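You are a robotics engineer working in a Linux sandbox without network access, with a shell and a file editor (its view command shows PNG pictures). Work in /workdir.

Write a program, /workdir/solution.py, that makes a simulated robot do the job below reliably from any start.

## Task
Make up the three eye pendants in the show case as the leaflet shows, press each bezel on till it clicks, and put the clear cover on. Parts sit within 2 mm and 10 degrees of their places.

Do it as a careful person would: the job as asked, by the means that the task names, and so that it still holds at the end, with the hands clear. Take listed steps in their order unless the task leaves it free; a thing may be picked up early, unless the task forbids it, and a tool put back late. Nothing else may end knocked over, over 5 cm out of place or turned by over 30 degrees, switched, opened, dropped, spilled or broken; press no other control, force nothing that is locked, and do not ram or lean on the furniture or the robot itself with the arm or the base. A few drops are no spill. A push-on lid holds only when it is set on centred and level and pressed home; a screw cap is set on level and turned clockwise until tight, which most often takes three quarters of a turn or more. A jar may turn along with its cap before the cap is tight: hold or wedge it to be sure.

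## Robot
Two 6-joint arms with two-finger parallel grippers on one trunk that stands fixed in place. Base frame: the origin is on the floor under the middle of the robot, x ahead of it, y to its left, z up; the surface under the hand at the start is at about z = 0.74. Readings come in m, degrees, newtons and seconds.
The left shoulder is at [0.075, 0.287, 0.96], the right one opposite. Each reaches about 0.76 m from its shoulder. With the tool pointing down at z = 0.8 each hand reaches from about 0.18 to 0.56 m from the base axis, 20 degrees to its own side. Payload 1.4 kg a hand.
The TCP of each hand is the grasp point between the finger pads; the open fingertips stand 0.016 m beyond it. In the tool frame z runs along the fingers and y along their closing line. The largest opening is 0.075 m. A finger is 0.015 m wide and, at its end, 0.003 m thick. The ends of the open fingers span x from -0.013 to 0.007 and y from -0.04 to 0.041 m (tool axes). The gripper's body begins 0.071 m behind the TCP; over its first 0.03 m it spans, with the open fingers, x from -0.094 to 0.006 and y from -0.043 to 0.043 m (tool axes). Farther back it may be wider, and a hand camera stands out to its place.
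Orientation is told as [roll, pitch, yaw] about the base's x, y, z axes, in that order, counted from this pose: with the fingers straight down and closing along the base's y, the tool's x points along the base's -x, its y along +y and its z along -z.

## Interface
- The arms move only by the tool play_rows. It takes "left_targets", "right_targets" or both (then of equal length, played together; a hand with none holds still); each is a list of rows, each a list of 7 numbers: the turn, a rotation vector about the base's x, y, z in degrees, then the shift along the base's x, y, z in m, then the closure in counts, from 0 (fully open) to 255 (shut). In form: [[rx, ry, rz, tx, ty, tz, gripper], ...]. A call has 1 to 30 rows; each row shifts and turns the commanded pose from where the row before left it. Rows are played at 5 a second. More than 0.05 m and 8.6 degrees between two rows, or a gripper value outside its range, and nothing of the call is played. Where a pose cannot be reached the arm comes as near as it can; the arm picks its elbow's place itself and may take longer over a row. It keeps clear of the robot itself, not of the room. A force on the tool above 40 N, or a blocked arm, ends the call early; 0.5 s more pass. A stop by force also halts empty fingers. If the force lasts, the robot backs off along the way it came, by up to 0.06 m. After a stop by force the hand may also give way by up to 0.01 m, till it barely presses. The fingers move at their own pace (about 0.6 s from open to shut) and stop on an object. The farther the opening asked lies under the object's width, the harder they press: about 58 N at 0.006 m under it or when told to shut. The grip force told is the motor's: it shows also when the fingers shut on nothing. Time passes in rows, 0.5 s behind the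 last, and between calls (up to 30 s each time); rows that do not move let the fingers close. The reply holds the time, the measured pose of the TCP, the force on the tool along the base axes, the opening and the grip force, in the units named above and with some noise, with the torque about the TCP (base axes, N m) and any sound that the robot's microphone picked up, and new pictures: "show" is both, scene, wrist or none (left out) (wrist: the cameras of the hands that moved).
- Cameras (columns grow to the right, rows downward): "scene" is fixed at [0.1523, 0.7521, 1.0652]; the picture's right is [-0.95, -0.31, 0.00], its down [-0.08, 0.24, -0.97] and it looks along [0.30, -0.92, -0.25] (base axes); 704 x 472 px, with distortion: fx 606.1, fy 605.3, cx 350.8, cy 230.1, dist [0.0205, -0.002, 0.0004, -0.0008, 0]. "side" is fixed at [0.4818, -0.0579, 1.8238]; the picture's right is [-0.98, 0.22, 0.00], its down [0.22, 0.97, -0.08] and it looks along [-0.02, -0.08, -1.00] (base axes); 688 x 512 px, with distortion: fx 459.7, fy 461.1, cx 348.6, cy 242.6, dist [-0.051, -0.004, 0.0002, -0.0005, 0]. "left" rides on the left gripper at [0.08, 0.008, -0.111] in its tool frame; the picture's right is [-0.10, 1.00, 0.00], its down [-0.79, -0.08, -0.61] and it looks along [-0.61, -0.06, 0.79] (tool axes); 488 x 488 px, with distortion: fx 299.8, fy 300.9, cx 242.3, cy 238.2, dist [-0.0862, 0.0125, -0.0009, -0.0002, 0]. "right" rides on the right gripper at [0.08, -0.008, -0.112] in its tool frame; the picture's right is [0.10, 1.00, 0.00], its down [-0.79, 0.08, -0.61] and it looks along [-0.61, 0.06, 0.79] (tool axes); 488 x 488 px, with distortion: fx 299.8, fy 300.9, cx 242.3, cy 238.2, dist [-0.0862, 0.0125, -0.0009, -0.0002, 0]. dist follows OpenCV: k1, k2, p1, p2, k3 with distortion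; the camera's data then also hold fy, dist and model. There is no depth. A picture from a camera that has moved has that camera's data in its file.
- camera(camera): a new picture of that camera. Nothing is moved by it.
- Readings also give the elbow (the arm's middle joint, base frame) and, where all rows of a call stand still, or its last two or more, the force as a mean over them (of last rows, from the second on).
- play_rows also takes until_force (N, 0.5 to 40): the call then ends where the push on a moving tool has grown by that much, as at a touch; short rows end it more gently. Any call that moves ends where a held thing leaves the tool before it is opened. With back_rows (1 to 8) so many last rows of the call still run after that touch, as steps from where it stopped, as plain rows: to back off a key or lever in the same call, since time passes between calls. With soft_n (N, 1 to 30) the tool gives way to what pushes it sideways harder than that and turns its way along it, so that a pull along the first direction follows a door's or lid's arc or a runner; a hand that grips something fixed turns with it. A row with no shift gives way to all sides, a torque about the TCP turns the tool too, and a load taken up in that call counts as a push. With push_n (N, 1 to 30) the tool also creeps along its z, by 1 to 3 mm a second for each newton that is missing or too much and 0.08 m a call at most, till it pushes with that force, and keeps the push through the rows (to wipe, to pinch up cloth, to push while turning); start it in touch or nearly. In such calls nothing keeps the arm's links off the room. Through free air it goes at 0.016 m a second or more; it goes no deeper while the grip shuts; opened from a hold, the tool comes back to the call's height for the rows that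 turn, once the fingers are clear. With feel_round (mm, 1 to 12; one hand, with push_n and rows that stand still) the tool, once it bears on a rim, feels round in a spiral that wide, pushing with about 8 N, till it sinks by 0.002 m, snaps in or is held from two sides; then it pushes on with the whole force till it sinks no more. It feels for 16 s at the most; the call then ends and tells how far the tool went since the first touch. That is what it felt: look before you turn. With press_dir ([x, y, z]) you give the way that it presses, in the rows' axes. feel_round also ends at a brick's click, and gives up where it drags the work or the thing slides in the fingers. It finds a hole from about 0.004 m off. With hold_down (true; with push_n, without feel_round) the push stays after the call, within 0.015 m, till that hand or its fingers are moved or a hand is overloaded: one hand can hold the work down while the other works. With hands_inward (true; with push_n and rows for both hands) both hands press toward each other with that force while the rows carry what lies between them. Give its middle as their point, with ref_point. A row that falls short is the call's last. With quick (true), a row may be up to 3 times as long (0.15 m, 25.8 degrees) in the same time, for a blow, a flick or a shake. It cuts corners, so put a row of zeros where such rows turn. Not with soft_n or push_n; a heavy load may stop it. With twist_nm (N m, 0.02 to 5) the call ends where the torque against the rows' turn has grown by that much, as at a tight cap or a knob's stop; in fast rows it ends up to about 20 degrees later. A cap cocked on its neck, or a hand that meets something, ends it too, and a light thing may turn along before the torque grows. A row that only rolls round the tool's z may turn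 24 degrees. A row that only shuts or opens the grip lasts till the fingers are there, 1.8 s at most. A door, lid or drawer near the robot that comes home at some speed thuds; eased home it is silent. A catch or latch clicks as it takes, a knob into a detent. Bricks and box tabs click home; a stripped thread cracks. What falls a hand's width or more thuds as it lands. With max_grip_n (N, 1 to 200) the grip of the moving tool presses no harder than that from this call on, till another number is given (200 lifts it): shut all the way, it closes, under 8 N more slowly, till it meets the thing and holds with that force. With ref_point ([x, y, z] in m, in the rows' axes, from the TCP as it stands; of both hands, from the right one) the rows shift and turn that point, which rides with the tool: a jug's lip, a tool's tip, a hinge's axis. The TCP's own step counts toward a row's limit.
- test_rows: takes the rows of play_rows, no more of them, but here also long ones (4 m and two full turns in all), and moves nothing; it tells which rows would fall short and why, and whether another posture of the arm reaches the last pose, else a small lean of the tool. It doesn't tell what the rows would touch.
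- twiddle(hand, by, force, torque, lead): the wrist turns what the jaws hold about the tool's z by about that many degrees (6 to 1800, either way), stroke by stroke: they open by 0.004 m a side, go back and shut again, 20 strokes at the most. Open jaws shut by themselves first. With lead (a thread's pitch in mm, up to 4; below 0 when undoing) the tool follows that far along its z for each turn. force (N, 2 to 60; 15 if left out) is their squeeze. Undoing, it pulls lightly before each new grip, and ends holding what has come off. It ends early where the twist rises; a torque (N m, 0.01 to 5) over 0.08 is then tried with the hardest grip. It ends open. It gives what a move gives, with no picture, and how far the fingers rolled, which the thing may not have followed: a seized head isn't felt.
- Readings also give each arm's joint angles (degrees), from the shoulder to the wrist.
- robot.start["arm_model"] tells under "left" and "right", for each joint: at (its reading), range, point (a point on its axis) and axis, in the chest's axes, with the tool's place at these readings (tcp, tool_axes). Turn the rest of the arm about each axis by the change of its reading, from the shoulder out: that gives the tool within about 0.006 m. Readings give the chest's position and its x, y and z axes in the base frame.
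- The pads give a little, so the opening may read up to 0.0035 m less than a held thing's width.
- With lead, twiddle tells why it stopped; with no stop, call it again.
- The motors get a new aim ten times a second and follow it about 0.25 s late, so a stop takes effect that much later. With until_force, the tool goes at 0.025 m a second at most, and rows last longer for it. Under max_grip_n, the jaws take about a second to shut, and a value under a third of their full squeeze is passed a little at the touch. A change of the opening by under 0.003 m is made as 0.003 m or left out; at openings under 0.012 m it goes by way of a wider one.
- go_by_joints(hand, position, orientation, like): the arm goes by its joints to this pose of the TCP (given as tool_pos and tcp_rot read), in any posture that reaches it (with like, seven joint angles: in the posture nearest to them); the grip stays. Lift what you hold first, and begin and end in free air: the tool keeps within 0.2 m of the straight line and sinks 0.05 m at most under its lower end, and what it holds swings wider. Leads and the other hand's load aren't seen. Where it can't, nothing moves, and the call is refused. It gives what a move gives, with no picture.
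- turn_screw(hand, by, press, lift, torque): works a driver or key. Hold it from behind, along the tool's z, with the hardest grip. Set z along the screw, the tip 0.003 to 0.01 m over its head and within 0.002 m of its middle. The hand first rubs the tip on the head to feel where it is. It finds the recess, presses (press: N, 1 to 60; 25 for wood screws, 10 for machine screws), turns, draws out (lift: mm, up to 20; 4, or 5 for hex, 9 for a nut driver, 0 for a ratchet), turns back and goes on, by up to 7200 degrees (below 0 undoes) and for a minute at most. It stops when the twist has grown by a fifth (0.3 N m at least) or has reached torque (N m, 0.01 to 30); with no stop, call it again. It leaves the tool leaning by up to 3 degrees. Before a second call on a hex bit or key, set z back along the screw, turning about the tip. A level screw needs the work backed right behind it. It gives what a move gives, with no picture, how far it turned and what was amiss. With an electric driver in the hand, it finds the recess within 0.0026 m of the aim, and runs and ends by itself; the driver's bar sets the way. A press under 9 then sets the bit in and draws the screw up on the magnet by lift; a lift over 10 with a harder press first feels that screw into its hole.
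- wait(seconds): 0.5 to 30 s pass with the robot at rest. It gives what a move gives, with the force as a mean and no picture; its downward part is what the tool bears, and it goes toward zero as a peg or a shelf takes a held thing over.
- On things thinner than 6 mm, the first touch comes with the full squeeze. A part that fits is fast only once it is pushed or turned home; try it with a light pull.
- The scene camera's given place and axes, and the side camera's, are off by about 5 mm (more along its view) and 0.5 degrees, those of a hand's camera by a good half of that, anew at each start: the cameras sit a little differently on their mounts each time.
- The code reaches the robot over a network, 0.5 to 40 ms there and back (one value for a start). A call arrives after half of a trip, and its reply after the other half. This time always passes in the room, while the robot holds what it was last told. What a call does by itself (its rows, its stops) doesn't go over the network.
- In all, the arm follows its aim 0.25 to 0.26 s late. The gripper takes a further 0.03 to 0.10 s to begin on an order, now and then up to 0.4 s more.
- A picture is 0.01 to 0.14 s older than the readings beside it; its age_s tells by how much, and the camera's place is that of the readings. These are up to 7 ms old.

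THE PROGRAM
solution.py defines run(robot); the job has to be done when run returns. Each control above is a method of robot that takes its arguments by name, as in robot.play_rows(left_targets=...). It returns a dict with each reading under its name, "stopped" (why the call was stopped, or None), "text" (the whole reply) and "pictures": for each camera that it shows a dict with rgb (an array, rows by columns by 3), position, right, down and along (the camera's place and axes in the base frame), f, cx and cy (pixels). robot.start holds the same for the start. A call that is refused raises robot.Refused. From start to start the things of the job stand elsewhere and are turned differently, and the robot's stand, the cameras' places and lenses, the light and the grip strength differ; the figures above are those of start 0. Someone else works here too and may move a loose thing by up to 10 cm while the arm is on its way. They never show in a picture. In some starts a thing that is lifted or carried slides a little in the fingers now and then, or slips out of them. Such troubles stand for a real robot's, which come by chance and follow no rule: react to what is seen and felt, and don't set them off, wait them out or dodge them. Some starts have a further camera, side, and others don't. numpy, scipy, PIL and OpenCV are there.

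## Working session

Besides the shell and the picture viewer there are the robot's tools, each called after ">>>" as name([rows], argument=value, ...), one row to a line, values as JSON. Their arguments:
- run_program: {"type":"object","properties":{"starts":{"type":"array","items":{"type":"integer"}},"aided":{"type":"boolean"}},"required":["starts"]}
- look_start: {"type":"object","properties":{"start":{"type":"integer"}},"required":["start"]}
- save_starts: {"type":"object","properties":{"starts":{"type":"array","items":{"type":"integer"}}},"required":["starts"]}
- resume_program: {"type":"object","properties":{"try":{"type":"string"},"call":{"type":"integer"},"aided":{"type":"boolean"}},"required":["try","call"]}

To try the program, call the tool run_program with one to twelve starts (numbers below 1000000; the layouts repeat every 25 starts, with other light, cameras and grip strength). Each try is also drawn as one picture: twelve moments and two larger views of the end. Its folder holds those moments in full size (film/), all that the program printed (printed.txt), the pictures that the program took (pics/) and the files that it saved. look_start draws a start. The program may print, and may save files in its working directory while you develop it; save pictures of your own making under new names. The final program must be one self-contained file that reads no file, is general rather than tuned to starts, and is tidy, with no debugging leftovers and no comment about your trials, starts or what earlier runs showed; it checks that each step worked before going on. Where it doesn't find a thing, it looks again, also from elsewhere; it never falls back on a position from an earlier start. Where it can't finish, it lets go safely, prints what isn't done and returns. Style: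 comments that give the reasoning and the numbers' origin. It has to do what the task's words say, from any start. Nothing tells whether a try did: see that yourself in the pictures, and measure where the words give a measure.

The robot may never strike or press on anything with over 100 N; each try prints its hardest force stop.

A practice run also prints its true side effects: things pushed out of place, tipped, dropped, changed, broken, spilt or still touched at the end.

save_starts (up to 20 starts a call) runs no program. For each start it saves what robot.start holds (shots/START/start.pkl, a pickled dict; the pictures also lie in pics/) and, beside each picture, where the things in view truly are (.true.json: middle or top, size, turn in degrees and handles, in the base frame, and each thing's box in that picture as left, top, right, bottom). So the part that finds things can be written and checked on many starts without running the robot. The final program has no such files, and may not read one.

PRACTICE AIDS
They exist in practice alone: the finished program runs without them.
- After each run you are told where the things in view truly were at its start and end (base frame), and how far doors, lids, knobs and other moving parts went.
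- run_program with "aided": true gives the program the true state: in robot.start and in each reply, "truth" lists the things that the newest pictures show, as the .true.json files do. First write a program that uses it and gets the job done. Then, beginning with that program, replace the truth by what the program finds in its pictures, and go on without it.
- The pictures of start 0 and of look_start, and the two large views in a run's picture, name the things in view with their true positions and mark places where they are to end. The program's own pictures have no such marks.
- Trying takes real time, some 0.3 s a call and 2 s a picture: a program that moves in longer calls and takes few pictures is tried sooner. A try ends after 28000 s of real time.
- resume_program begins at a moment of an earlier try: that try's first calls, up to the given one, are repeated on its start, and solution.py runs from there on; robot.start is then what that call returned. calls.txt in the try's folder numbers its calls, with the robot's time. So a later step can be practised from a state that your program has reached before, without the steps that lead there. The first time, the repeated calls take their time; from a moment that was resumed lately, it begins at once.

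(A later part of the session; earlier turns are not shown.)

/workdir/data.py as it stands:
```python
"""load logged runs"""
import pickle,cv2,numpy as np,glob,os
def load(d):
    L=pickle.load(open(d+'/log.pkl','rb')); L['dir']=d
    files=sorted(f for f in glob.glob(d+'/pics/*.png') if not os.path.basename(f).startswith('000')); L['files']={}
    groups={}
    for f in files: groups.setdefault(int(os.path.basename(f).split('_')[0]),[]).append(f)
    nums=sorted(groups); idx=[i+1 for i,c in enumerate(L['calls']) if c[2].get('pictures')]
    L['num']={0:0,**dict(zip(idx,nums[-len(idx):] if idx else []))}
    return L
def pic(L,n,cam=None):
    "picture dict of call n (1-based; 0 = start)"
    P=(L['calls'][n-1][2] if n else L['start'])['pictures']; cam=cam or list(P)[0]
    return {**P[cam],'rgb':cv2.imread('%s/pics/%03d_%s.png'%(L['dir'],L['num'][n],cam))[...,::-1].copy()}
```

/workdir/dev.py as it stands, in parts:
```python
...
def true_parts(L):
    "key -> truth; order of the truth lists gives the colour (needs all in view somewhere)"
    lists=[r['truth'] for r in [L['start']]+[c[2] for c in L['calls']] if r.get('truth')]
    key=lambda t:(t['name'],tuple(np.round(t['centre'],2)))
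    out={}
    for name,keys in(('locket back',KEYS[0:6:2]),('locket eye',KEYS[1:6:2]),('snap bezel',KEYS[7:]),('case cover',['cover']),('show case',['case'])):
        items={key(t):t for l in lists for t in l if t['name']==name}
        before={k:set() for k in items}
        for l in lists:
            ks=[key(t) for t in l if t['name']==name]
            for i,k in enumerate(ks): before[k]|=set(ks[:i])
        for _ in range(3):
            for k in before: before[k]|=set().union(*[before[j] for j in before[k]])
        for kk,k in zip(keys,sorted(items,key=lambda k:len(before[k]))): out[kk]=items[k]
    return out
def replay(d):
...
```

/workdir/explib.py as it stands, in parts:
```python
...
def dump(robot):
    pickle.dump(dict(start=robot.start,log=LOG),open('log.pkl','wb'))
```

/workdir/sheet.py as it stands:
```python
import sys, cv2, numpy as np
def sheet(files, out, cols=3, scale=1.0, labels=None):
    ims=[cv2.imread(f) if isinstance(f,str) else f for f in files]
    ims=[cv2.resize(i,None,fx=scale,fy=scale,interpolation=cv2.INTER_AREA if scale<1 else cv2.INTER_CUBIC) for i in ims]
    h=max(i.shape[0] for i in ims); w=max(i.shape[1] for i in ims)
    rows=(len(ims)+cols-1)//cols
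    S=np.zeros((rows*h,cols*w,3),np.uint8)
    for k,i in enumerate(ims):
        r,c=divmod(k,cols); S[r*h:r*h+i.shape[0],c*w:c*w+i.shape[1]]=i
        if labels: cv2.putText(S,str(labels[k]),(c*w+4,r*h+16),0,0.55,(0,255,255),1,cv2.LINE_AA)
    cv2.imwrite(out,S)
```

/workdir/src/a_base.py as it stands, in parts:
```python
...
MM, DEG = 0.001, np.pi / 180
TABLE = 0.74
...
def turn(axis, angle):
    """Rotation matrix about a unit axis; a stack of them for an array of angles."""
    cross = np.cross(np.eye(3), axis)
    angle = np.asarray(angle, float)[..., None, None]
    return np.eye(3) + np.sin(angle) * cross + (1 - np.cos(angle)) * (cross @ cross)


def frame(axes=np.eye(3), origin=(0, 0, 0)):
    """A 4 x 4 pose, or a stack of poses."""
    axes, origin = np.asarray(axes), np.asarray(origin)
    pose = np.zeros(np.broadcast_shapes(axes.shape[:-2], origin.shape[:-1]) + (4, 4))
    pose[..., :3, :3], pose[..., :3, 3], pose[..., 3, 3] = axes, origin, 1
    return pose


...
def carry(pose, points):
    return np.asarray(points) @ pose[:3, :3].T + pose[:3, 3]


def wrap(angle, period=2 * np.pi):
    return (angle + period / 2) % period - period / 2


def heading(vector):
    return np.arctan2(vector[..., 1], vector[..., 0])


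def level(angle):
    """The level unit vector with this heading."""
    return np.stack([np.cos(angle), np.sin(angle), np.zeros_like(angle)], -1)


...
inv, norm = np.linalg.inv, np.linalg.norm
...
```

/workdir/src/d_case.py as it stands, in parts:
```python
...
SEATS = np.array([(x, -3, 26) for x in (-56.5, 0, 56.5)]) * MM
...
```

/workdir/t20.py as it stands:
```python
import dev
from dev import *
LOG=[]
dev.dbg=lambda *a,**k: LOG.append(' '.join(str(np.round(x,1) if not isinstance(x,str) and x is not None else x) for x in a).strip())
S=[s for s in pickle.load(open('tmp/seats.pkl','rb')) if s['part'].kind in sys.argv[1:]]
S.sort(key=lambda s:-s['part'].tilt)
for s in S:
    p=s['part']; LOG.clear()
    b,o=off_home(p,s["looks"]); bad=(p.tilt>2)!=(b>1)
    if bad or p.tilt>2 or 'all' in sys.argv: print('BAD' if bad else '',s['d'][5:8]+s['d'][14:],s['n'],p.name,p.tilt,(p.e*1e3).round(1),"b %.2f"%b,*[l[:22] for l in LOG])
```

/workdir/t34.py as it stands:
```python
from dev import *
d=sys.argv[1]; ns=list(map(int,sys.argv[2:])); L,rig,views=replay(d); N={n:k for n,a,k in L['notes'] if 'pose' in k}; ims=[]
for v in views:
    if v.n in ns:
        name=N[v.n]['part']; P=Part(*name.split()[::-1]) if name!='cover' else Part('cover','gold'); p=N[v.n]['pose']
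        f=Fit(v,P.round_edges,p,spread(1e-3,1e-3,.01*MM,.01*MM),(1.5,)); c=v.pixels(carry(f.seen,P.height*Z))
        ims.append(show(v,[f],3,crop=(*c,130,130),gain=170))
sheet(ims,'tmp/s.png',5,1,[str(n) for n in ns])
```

View /workdir/tmp/s.png

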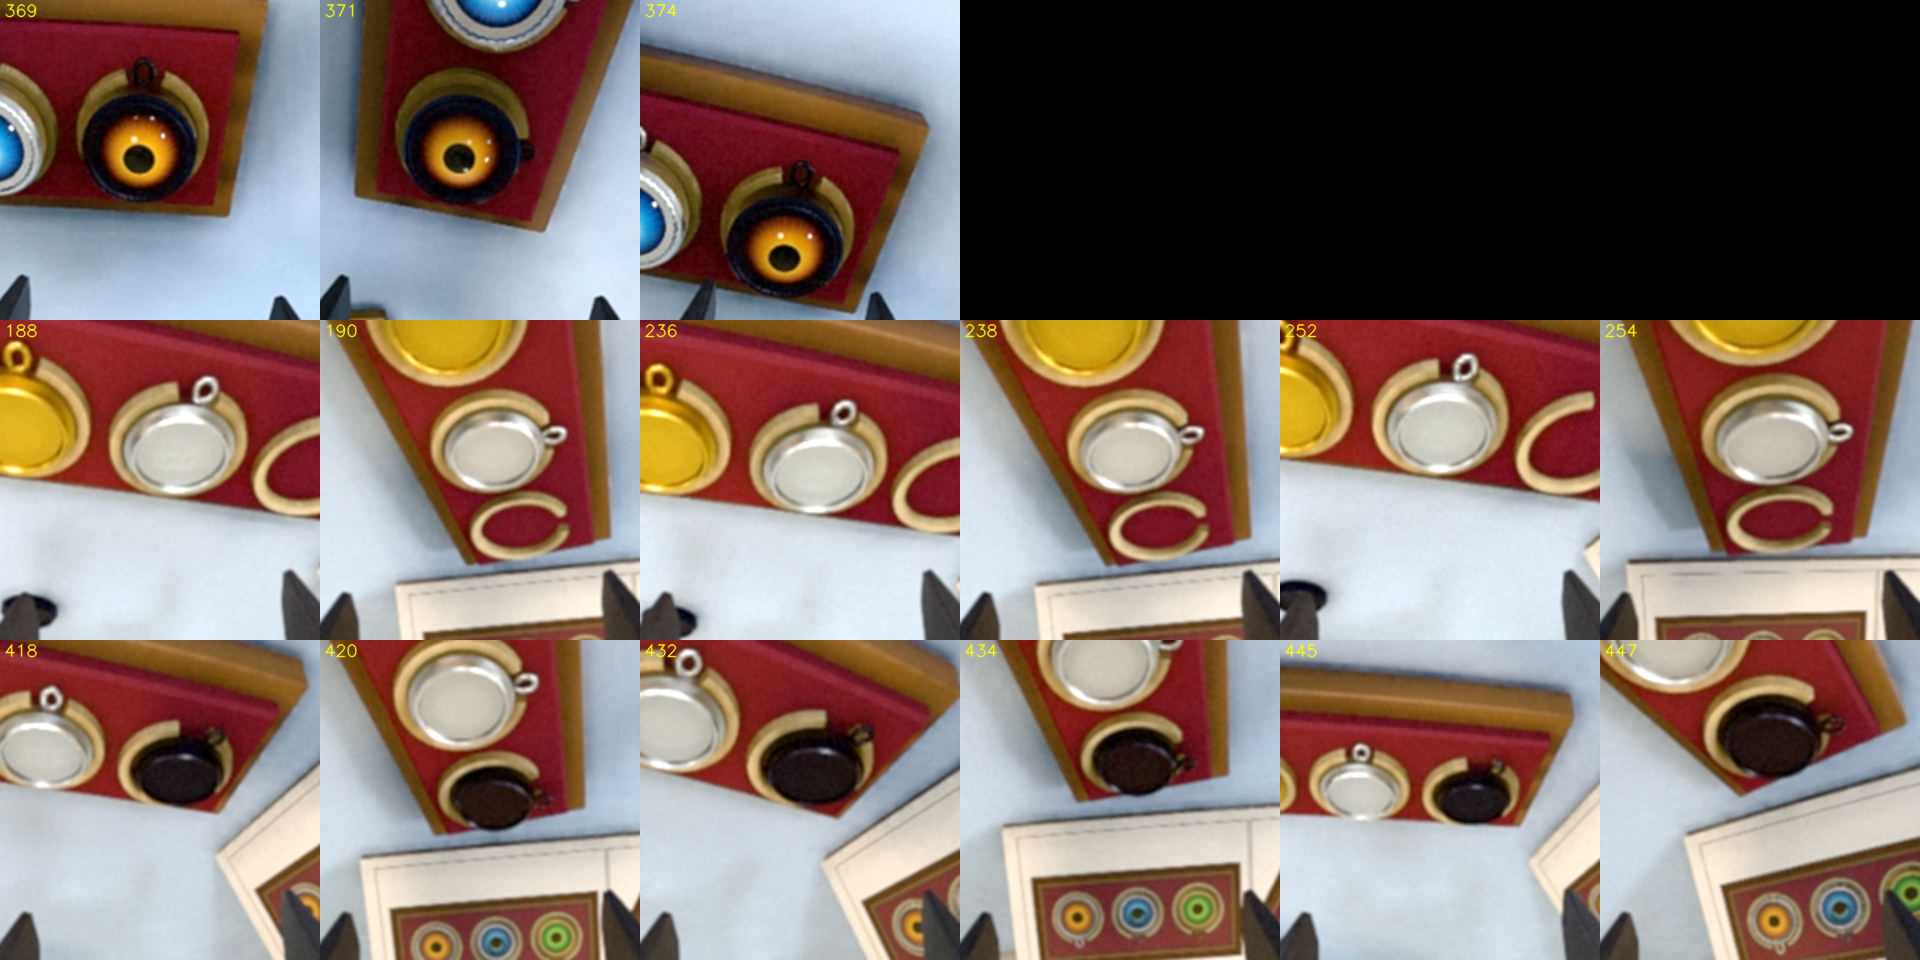

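```bash
cd /workdir; cat > t35.py <<'E'
"back views -> tmp/lug.pkl ; prints yaw errors"
from dev import *
import copy
out=[]
for d in sys.argv[1:]:
    L,rig,views=replay(d); N={n:k for n,a,k in L['notes'] if 'back' in str(k.get('part')) and 'pose' in k}
    for v in views:
        if v.n not in N: continue
        k=N[v.n]; t=[t for t in v.truth if t['name']=='locket back' and norm(np.array(t['centre'][:2])-k['pose'][:2,3])<.03]
        if not t: continue
        v2=copy.copy(v); v2.rig=copy.copy(rig); v2.rig.state=rig.state.copy(); v2.arm=copy.copy(v.arm); v2.rig.mounts={v2.arm:rig.mounts[v.arm]}; v2.arm.robot=None; v2.arm.true_pose=None; v2.has={}
        out.append(dict(d=d,n=v.n,view=v2,t=t[0],pose=k['pose'],stage=k['stage'],part=k['part']))
pickle.dump(out,open('tmp/lug.pkl','wb')); print(len(out))
for s in out:
    if s['d'].endswith('023_start14'): print(s['n'],s['part'][:3],s['stage'][:2],s['t']['yaw'],'%.0f'%(wrap(heading(s['pose'][:3,0])-s['t']['yaw']*DEG)/DEG),end=' | ')
E
python t35.py runs/02[013]_start*; python t34.py runs/023_start14 160 164 168 171 208 218 221 385 389 394 397 
```

```text
197
58 gol ex -128.0 2 | 62 gol tr -128.0 3 | 67 gol tr -128.0 3 | 70 gol tr -128.0 3 | 75 gol tr -128.0 3 | 78 gol tr -128.0 3 | 84 gol tr -128.0 3 | 89 gol tr -128.0 3 | 92 gol he -128.0 3 | 94 gol st 6.0 3 | 107 sil ex 174.0 -0 | 110 sil tr 174.0 2 | 118 sil ex -180.0 1 | 121 sil tr -180.0 1 | 126 sil tr -180.0 0 | 129 sil he -176.0 -4 | 139 sil ex 154.0 1 | 142 sil tr 154.0 2 | 148 sil tr 154.0 2 | 151 sil he 153.0 3 | 160 sil ex 33.0 3 | 164 sil tr 33.0 4 | 168 sil tr 33.0 4 | 171 sil he 33.0 6 | 173 sil st 4.0 6 | 208 sil ex -8.0 3 | 212 sil tr -8.0 3 | 218 sil tr -8.0 5 | 221 sil he -8.0 5 | 223 sil st 4.0 5 | 272 sil ex -7.0 3 | 276 sil tr -7.0 4 | 282 sil tr -7.0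 5 | 285 sil he -7.0 5 | 287 sil st 4.0 6 | 330 sil ex -6.0 3 | 334 sil tr -6.0 3 | 340 sil ex -6.0 3 | 343 sil tr -6.0 3 | 348 sil tr -6.0 3 | 351 sil he -6.0 3 | 353 sil st 6.0 4 | 365 bla ex -159.0 1 | 368 bla tr -159.0 3 | 372 bla tr -159.0 6 | 375 bla he -159.0 6 | 385 bla ex -10.0 4 | 389 bla tr -10.0 6 | 394 bla tr -10.0 8 | 397 bla he -9.0 19 | 399 bla st -9.0 19 | 
```

```bash
cd /workdir; cat > t36.py <<'E'
"truth of the checked part in the case frame"
from dev import *
d=sys.argv[1]; L=pickle.load(open(d+'/log.pkl','rb')); NAME={'back':'locket back','eye':'locket eye','bezel':'snap bezel','cover':'case cover'}; land=None
for n,a,k in L['notes']:
    if a[:1]==('   landed',): land=a[1]
    if a[:1]==('  move',): mv=a[2][0]+' %d %d'%(a[5],a[4])
    if a[:1]==('  check',):
        T=L['calls'][n-1][2]['truth']; c=[t for t in T if t['name']=='show case'][0]; C=frame(turn(Z,c['yaw']*DEG),(*c['centre'][:2],TABLE)); kind=a[1].split()[-1]
        seat=SEATS[[i for i in range(3) if a[1].split()[0] in (('gold','green'),('silver','blue'),('black','orange'))[i]][0]] if kind!='cover' else np.zeros(3)
        ts=[t for t in T if t['name']==NAME[kind]]
        if not ts: continue
        def off(t): return carry(inv(C),np.array(t['centre'])-(kind=='back')*4.5*MM*level(t['yaw']*DEG+np.pi/2))-seat
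        t=min(ts,key=lambda t:norm(off(t)[:2]))
        if len(sys.argv)<3 or t['tilt']>1 or a[2]>1: print(n,a[1],mv,'bad %.1f'%a[2],'true',(C[:3,:3]@off(t))[:2]*1e3,'z',t['centre'][2],'tilt',t['tilt'],'yaw',wrap(t['yaw']-c['yaw'],360) if kind=='back' else '','landed',None if land is None else land[:3].round(1))
        land=None
E
python t36.py runs/023_start14; grep " case " runs/023_start14/out.txt | awk '$1>=165 && $1<=240' | sed -E 's/ +/ /g'
```

```text
104 gold back r 90 20 bad 0.4 true [ 1.26 -0.6 ] z 0.77 tilt 0 yaw 0.0 landed [ 0.1 -0.2  0.1]
190 silver back l 310 35 bad 3.7 true [0.95 0.49] z 0.77 tilt 0 yaw -3.0 landed [ 0.5 -1.1  3. ]
238 silver back l 320 35 bad 2.5 true [-0.05 -0.51] z 0.77 tilt 0 yaw -3.0 landed [0.2 0.9 1.2]
254 silver back l 320 35 bad 1.6 true [0.95 0.49] z 0.77 tilt 0 yaw -3.0 landed None
297 silver back l 320 35 bad 1.9 true [-0.1  -0.52] z 0.77 tilt 0 yaw -4.0 landed [0.4 0.3 1.2]
312 silver back l 320 35 bad 1.6 true [0.82 0.48] z 0.77 tilt 0 yaw -5.0 landed None
362 silver back r 50 29 bad 0.7 true [ 0.13 -0.5 ] z 0.77 tilt 0 yaw -1.0 landed [ 0.3 -0.6  0.1]
420 black back l 330 40 bad 3.2 true [0.85 1.65] z 0.773 tilt 5 yaw -16.0 landed [-0.4  0.2 -1.1]
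434 black back l 330 40 bad 3.2 true [0.85 1.65] z 0.773 tilt 5 yaw -16.0 landed None
447 black back l 330 40 bad 2.8 true [0.85 1.65] z 0.773 tilt 5 yaw -16.0 landed None
173 case 0.83 250 surprise 2.31 [ 0.11 0.16 0.12 3.05 -1.98 0.22]
188 case 0.97 233 surprise 1.34 [ 0.13 0.15 -0.13 -0.97 0.9 0.36]
190 case 0.92 229 surprise 1.26 [ 0.3 -0.05 -0.05 0.27 1.71 0.12]
193 case 0.8 198 surprise 1.04 [-0.05 0.02 -0.06 0.24 -1.53 -0.24]
223 case 0.83 218 surprise 0.6 [ 0.03 0.03 0.01 0.44 -0.02 -0.64]
236 case 0.98 216 surprise 1.19 [-0.05 0.1 -0.1 -1.28 0.11 0.54]
238 case 0.92 229 surprise 0.94 [ 0.22 0. -0.03 0.67 1.29 -0.19]
```

View /workdir/tmp/s.png

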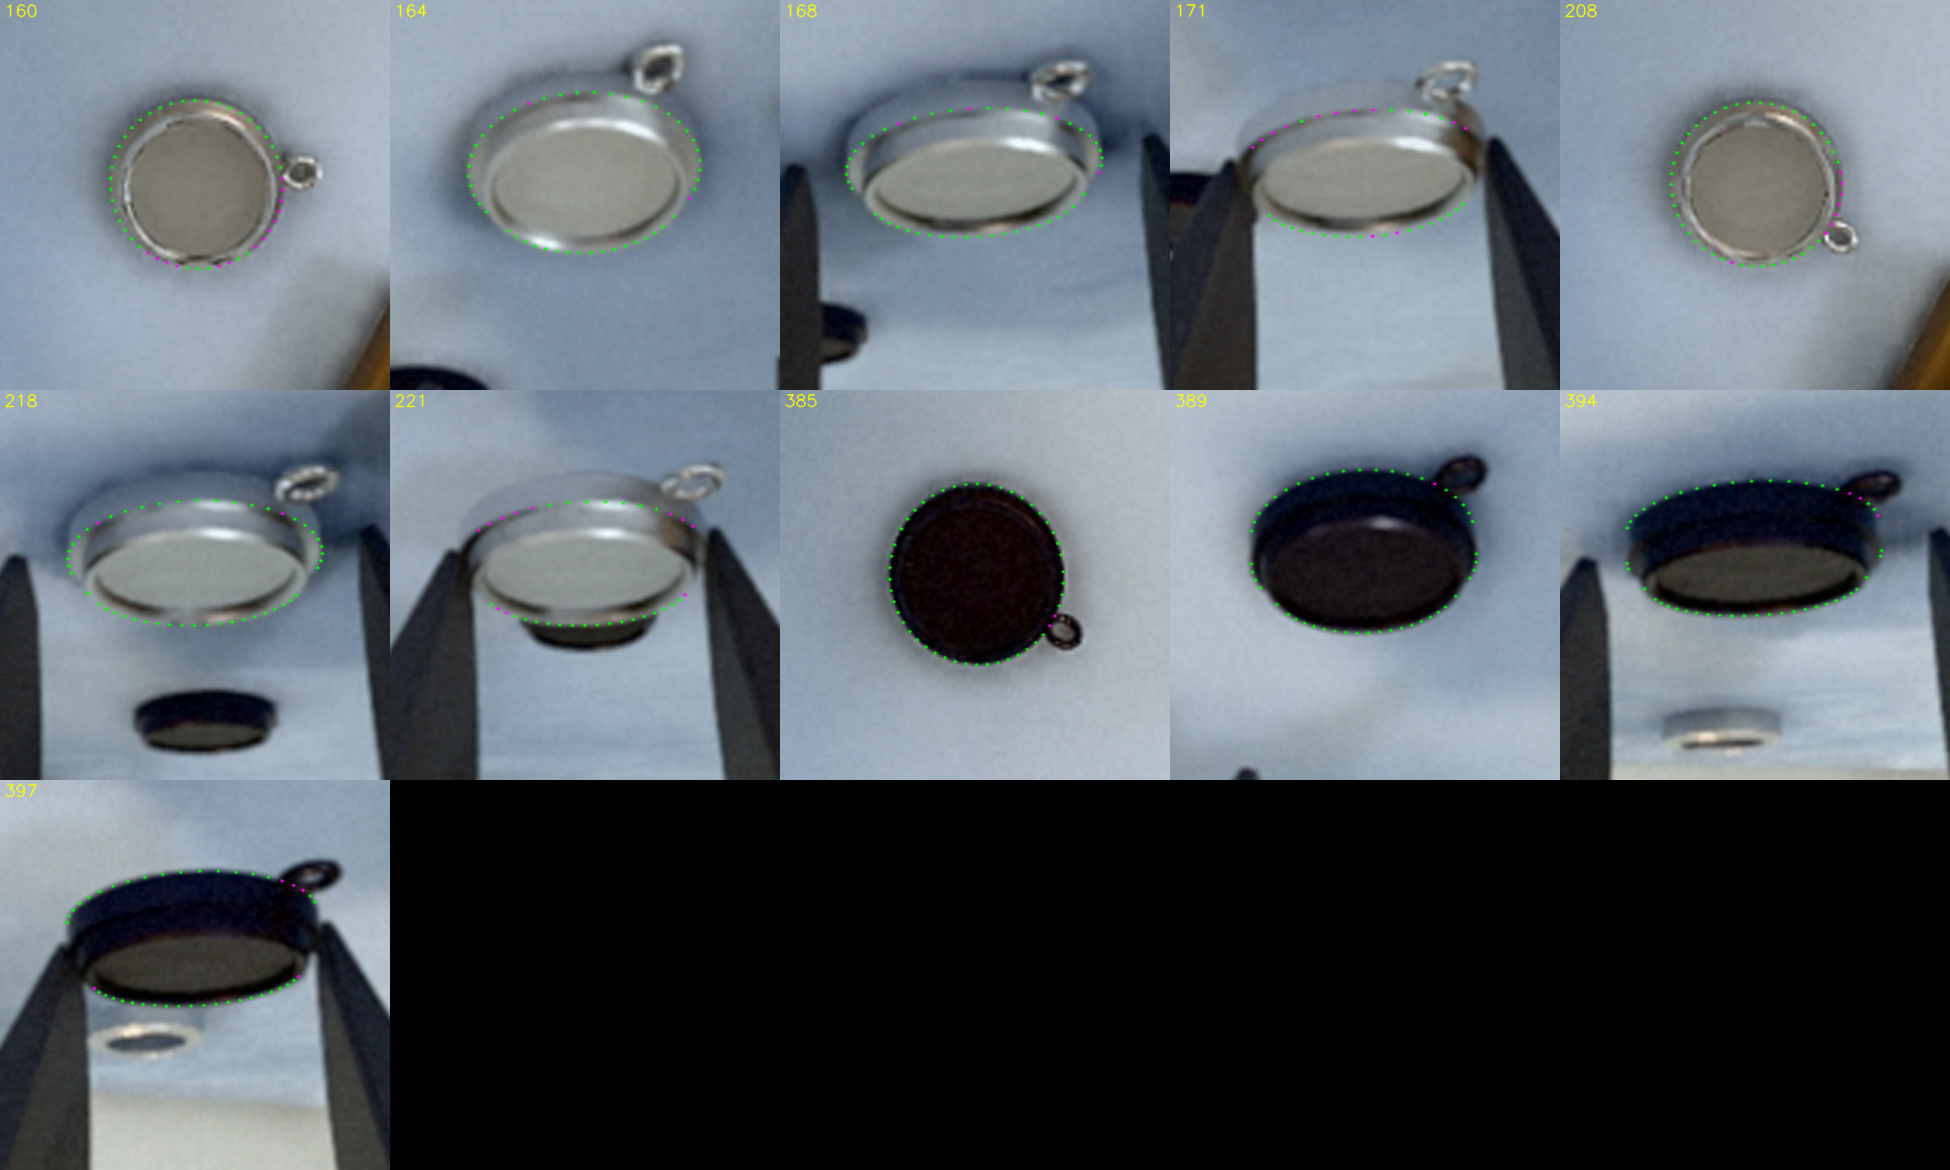

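```bash
cd /workdir; cat t18.py; cat t19.py; python t18.py add runs/021_start* runs/023_start* | tail -3; python t20.py back | cut -c1-130
```

```text
"collect views of parts in the case, with truth -> tmp/seats.pkl"
from dev import *
import copy
def samples(d):
    L,rig,V=replay(d); out=[]
    stage={}
    for n,a,k in L['notes']:
        if k.get('stage') in('steep','check'): stage[n]=k['part']
    pn=sorted(L['num'])
    pair={n:(pn[pn.index(n)-1] if 'runs/01' not in d or int(d[5:8])>18 else n-2) for n in stage if n in pn}
    for n,m in pair.items(): stage.setdefault(m,stage[n])
    for v in V:
        if v.n not in stage: continue
        name=stage[v.n]; kind=name.split()[-1]
        c=[t for t in v.truth if t['name']=='show case']
        if not c: continue
        c=c[0]; Ci=inv(frame(turn(Z,c['yaw']*DEG),(*c['centre'][:2],TABLE)))
        parts=[Part(kd,col,seat) for kd,cols in LEAFLET.items() for col,seat in zip(cols,SEATS)]+[Part('cover','gold')]
        N={'back':'locket back','eye':'locket eye','bezel':'snap bezel','cover':'case cover'}
        for p in parts:
            ts=[t for t in v.truth if t['name']==N[p.kind]]
            es=[carry(Ci,np.array(t['centre'])-(4.5*MM*level(t['yaw']*DEG+np.pi/2) if p.kind=='back' else 0))-p.home[:3,3]-p.height/2*Z for t in ts]
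            p.seated=bool(es) and min(norm(e[:2]) for e in es)<.02
            if p.seated: i=np.argmin([norm(e) for e in es]); p.e=es[i]; p.tilt=ts[i]['tilt']; p.dyaw=wrap((ts[i]['yaw']-c['yaw'])*DEG)/DEG
        part=[p for p in parts if p.name==name][0]
        if not part.seated: continue
        w=copy.copy(v); w.rig=copy.copy(rig); w.rig.state=rig.state.copy(); w.rig.doubt=np.diag(np.r_[Rig.SPREAD*.1,Rig.SPREAD*.1,.002,.002,.01]**2)
        w.rig.contents=[carry(p.home,p.shape(2*MM)) for p in parts if p.seated and p.kind!='cover']
        w.arm=copy.copy(v.arm); w.rig.mounts={w.arm:rig.mounts[v.arm]}; w.arm.true_pose=None
        f=follow_case(w)
        if not f: print(d,v.n,'no case fit'); continue
        out.append(dict(d=d,n=v.n,v=w,part=part,case=w.pose@f.seen,share=f.share))
    by={s['n']:s for s in out}
    return [dict(by[n],looks=[(by[k]['v'],by[k]['case']) for k in(m,n)]) for n,m in pair.items() if n in by and m in by]
if __name__=='__main__':
    S=[] if sys.argv[1]=='new' else pickle.load(open('tmp/seats.pkl','rb'))
    for d in sys.argv[2:]: S=[s for s in S if s['d']!=d]+samples(d)
    pickle.dump(S,open('tmp/seats.pkl','wb'))
    import collections; print(collections.Counter((s['part'].name,s['part'].tilt>2) for s in S))
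from dev import *
S=[s for s in pickle.load(open('tmp/seats.pkl','rb')) if s['part'].kind==sys.argv[1]]; ims=[]; lab=[]
S.sort(key=lambda s:-s['part'].tilt)
for s in S[:int(sys.argv[2])]:
    v,p=s['v'],s['part']
    im=v.sample(v.from_above(s['case']@p.home@frame(origin=float(sys.argv[3])*MM*Z),(240,240),.25*MM)); im=np.clip(im/np.percentile(im[40:200,40:200],99.5),0,1)**.6
    im=(im[...,::-1]*255).astype(np.uint8).copy()
    for a in np.arange(0,360,30)*DEG:
        for r in(15.3,19.5): cv2.circle(im,(int(120+r*4*np.cos(a)),int(120+r*4*np.sin(a))),1,(255,255,0))
    ims.append(im); lab.append('%s t%d'%((p.e*1e3).round(1),p.tilt))
sheet(ims,'tmp/s.png',6,1,lab)
Counter({('silver back', False): 19, ('gold back', False): 16, ('silver bezel', False): 15, ('green eye', False): 12, ('gold bezel', False): 12, ('black back', False): 11, ('blue eye', False): 11, ('black bezel', False): 10, ('orange eye', False): 9, ('black back', True): 5, ('orange eye', True): 3, ('silver back', True): 3, ('gold back', True): 2, ('blue eye', True): 2, ('green eye', True): 2, ('black bezel', True): 2, ('cover', False): 2, ('silver bezel', True): 1})
 01423 35 gold back 9 [ 4.  -0.9  2.8] b 3.33 off 5.4 25.0 [ 1.3 -4.
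 0210 141 silver back 9 [-4.4  3.2  3.8] b 4.00 off 4.0 30.0 [-0.5  1.
 0210 158 silver back 8 [-4.2  3.2  2.8] b 4.40 off 7.5 16.0 [3.  4.1 
 0210 174 silver back 8 [-3.2  3.   2.8] b 4.41 off 7.5 30.0 [3.1 3.6 
 01548 37 gold back 7 [-2.9  0.7  2.8] b 3.60 off 4.1 27.0 [0.1 3.2 
 01548 97 black back 7 [-2.5 -0.2  2.8] b 2.31 off 3.9 5.0 [0.6 3.4 2
 01912 160 black back 5 [-0.3  0.1  1.8] b 2.80 off 2.0 21.0 [-0.4  0.
 02314 420 black back 5 [1.  1.5 2.8] b 3.20 off 3.5 24.0 [1.2 2.4 
 02314 434 black back 5 [1.  1.5 2.8] b 3.33 off 3.4 25.0 [1.4 2.1 
 02314 447 black back 5 [1.  1.5 2.8] b 2.80 off 3.0 21.0 [1.3 2.3 
BAD 02314 190 silver back 0 [ 1.   0.4 -0.2] b 1.69 off 2.9 4.0 [-0.8 -0.3
BAD 02314 238 silver back 0 [-0.1 -0.5 -0.2] b 2.53 off 4.3 3.0 [-2.  -0.9
BAD 02314 254 silver back 0 [ 1.   0.4 -0.2] b 1.60 off 2.7 4.0 [ 0.1 -0.5
BAD 02314 297 silver back 0 [-0.2 -0.5 -0.2] b 1.93 off 3.3 3.0 [-1.6 -0.6
BAD 02314 312 silver back 0 [ 0.9  0.4 -0.2] b 1.63 off 2.8 5.0 [-0.2 -0.7
BAD 02316 120 gold back 0 [ 0.5 -0.9 -0.2] b 1.01 off 1.7 1.0 [ 1.3 -1.1
```

```bash
cd /workdir; ls; wc -l src/*.py
```

```text
an1.py
an2.py
an3.py
an4.py
an5.py
an7.py
build.py
casebundle.py
casefit.py
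casetool.py
data.py
dev.py
dev_log.py
e1.py
e10.py
e11.py
e12.py
e2.py
e3.py
e4.py
e5.py
e6.py
e7.py
e8.py
e9.py
ed.py
explib.py
kin.py
lay.py
lay2.py
mock.py
o.sh
pics
pm.py
pv.py
reach.py
runs
sheet.py
shots
solution.py
src
start0
t1.py
t10.py
t11.py
t12.py
t13.py
t14.py
t15.py
t16.py
t17.py
t18.py
t19.py
t2.py
t20.py
t21.py
t22.py
t23.py
t24.py
t25.py
t26.py
t27.py
t28.py
t29.py
t3.py
t30.py
t31.py
t32.py
t33.py
t34.py
t35.py
t36.py
t4.py
t5.py
t6.py
t7.py
t8.py
t9.py
tmp
vis.py
why.py
  131 src/a_base.py
  187 src/b_arm.py
  309 src/c_view.py
   94 src/d_case.py
  325 src/e_parts.py
  253 src/f_plan.py
  605 src/g_job.py
 1904 total
```

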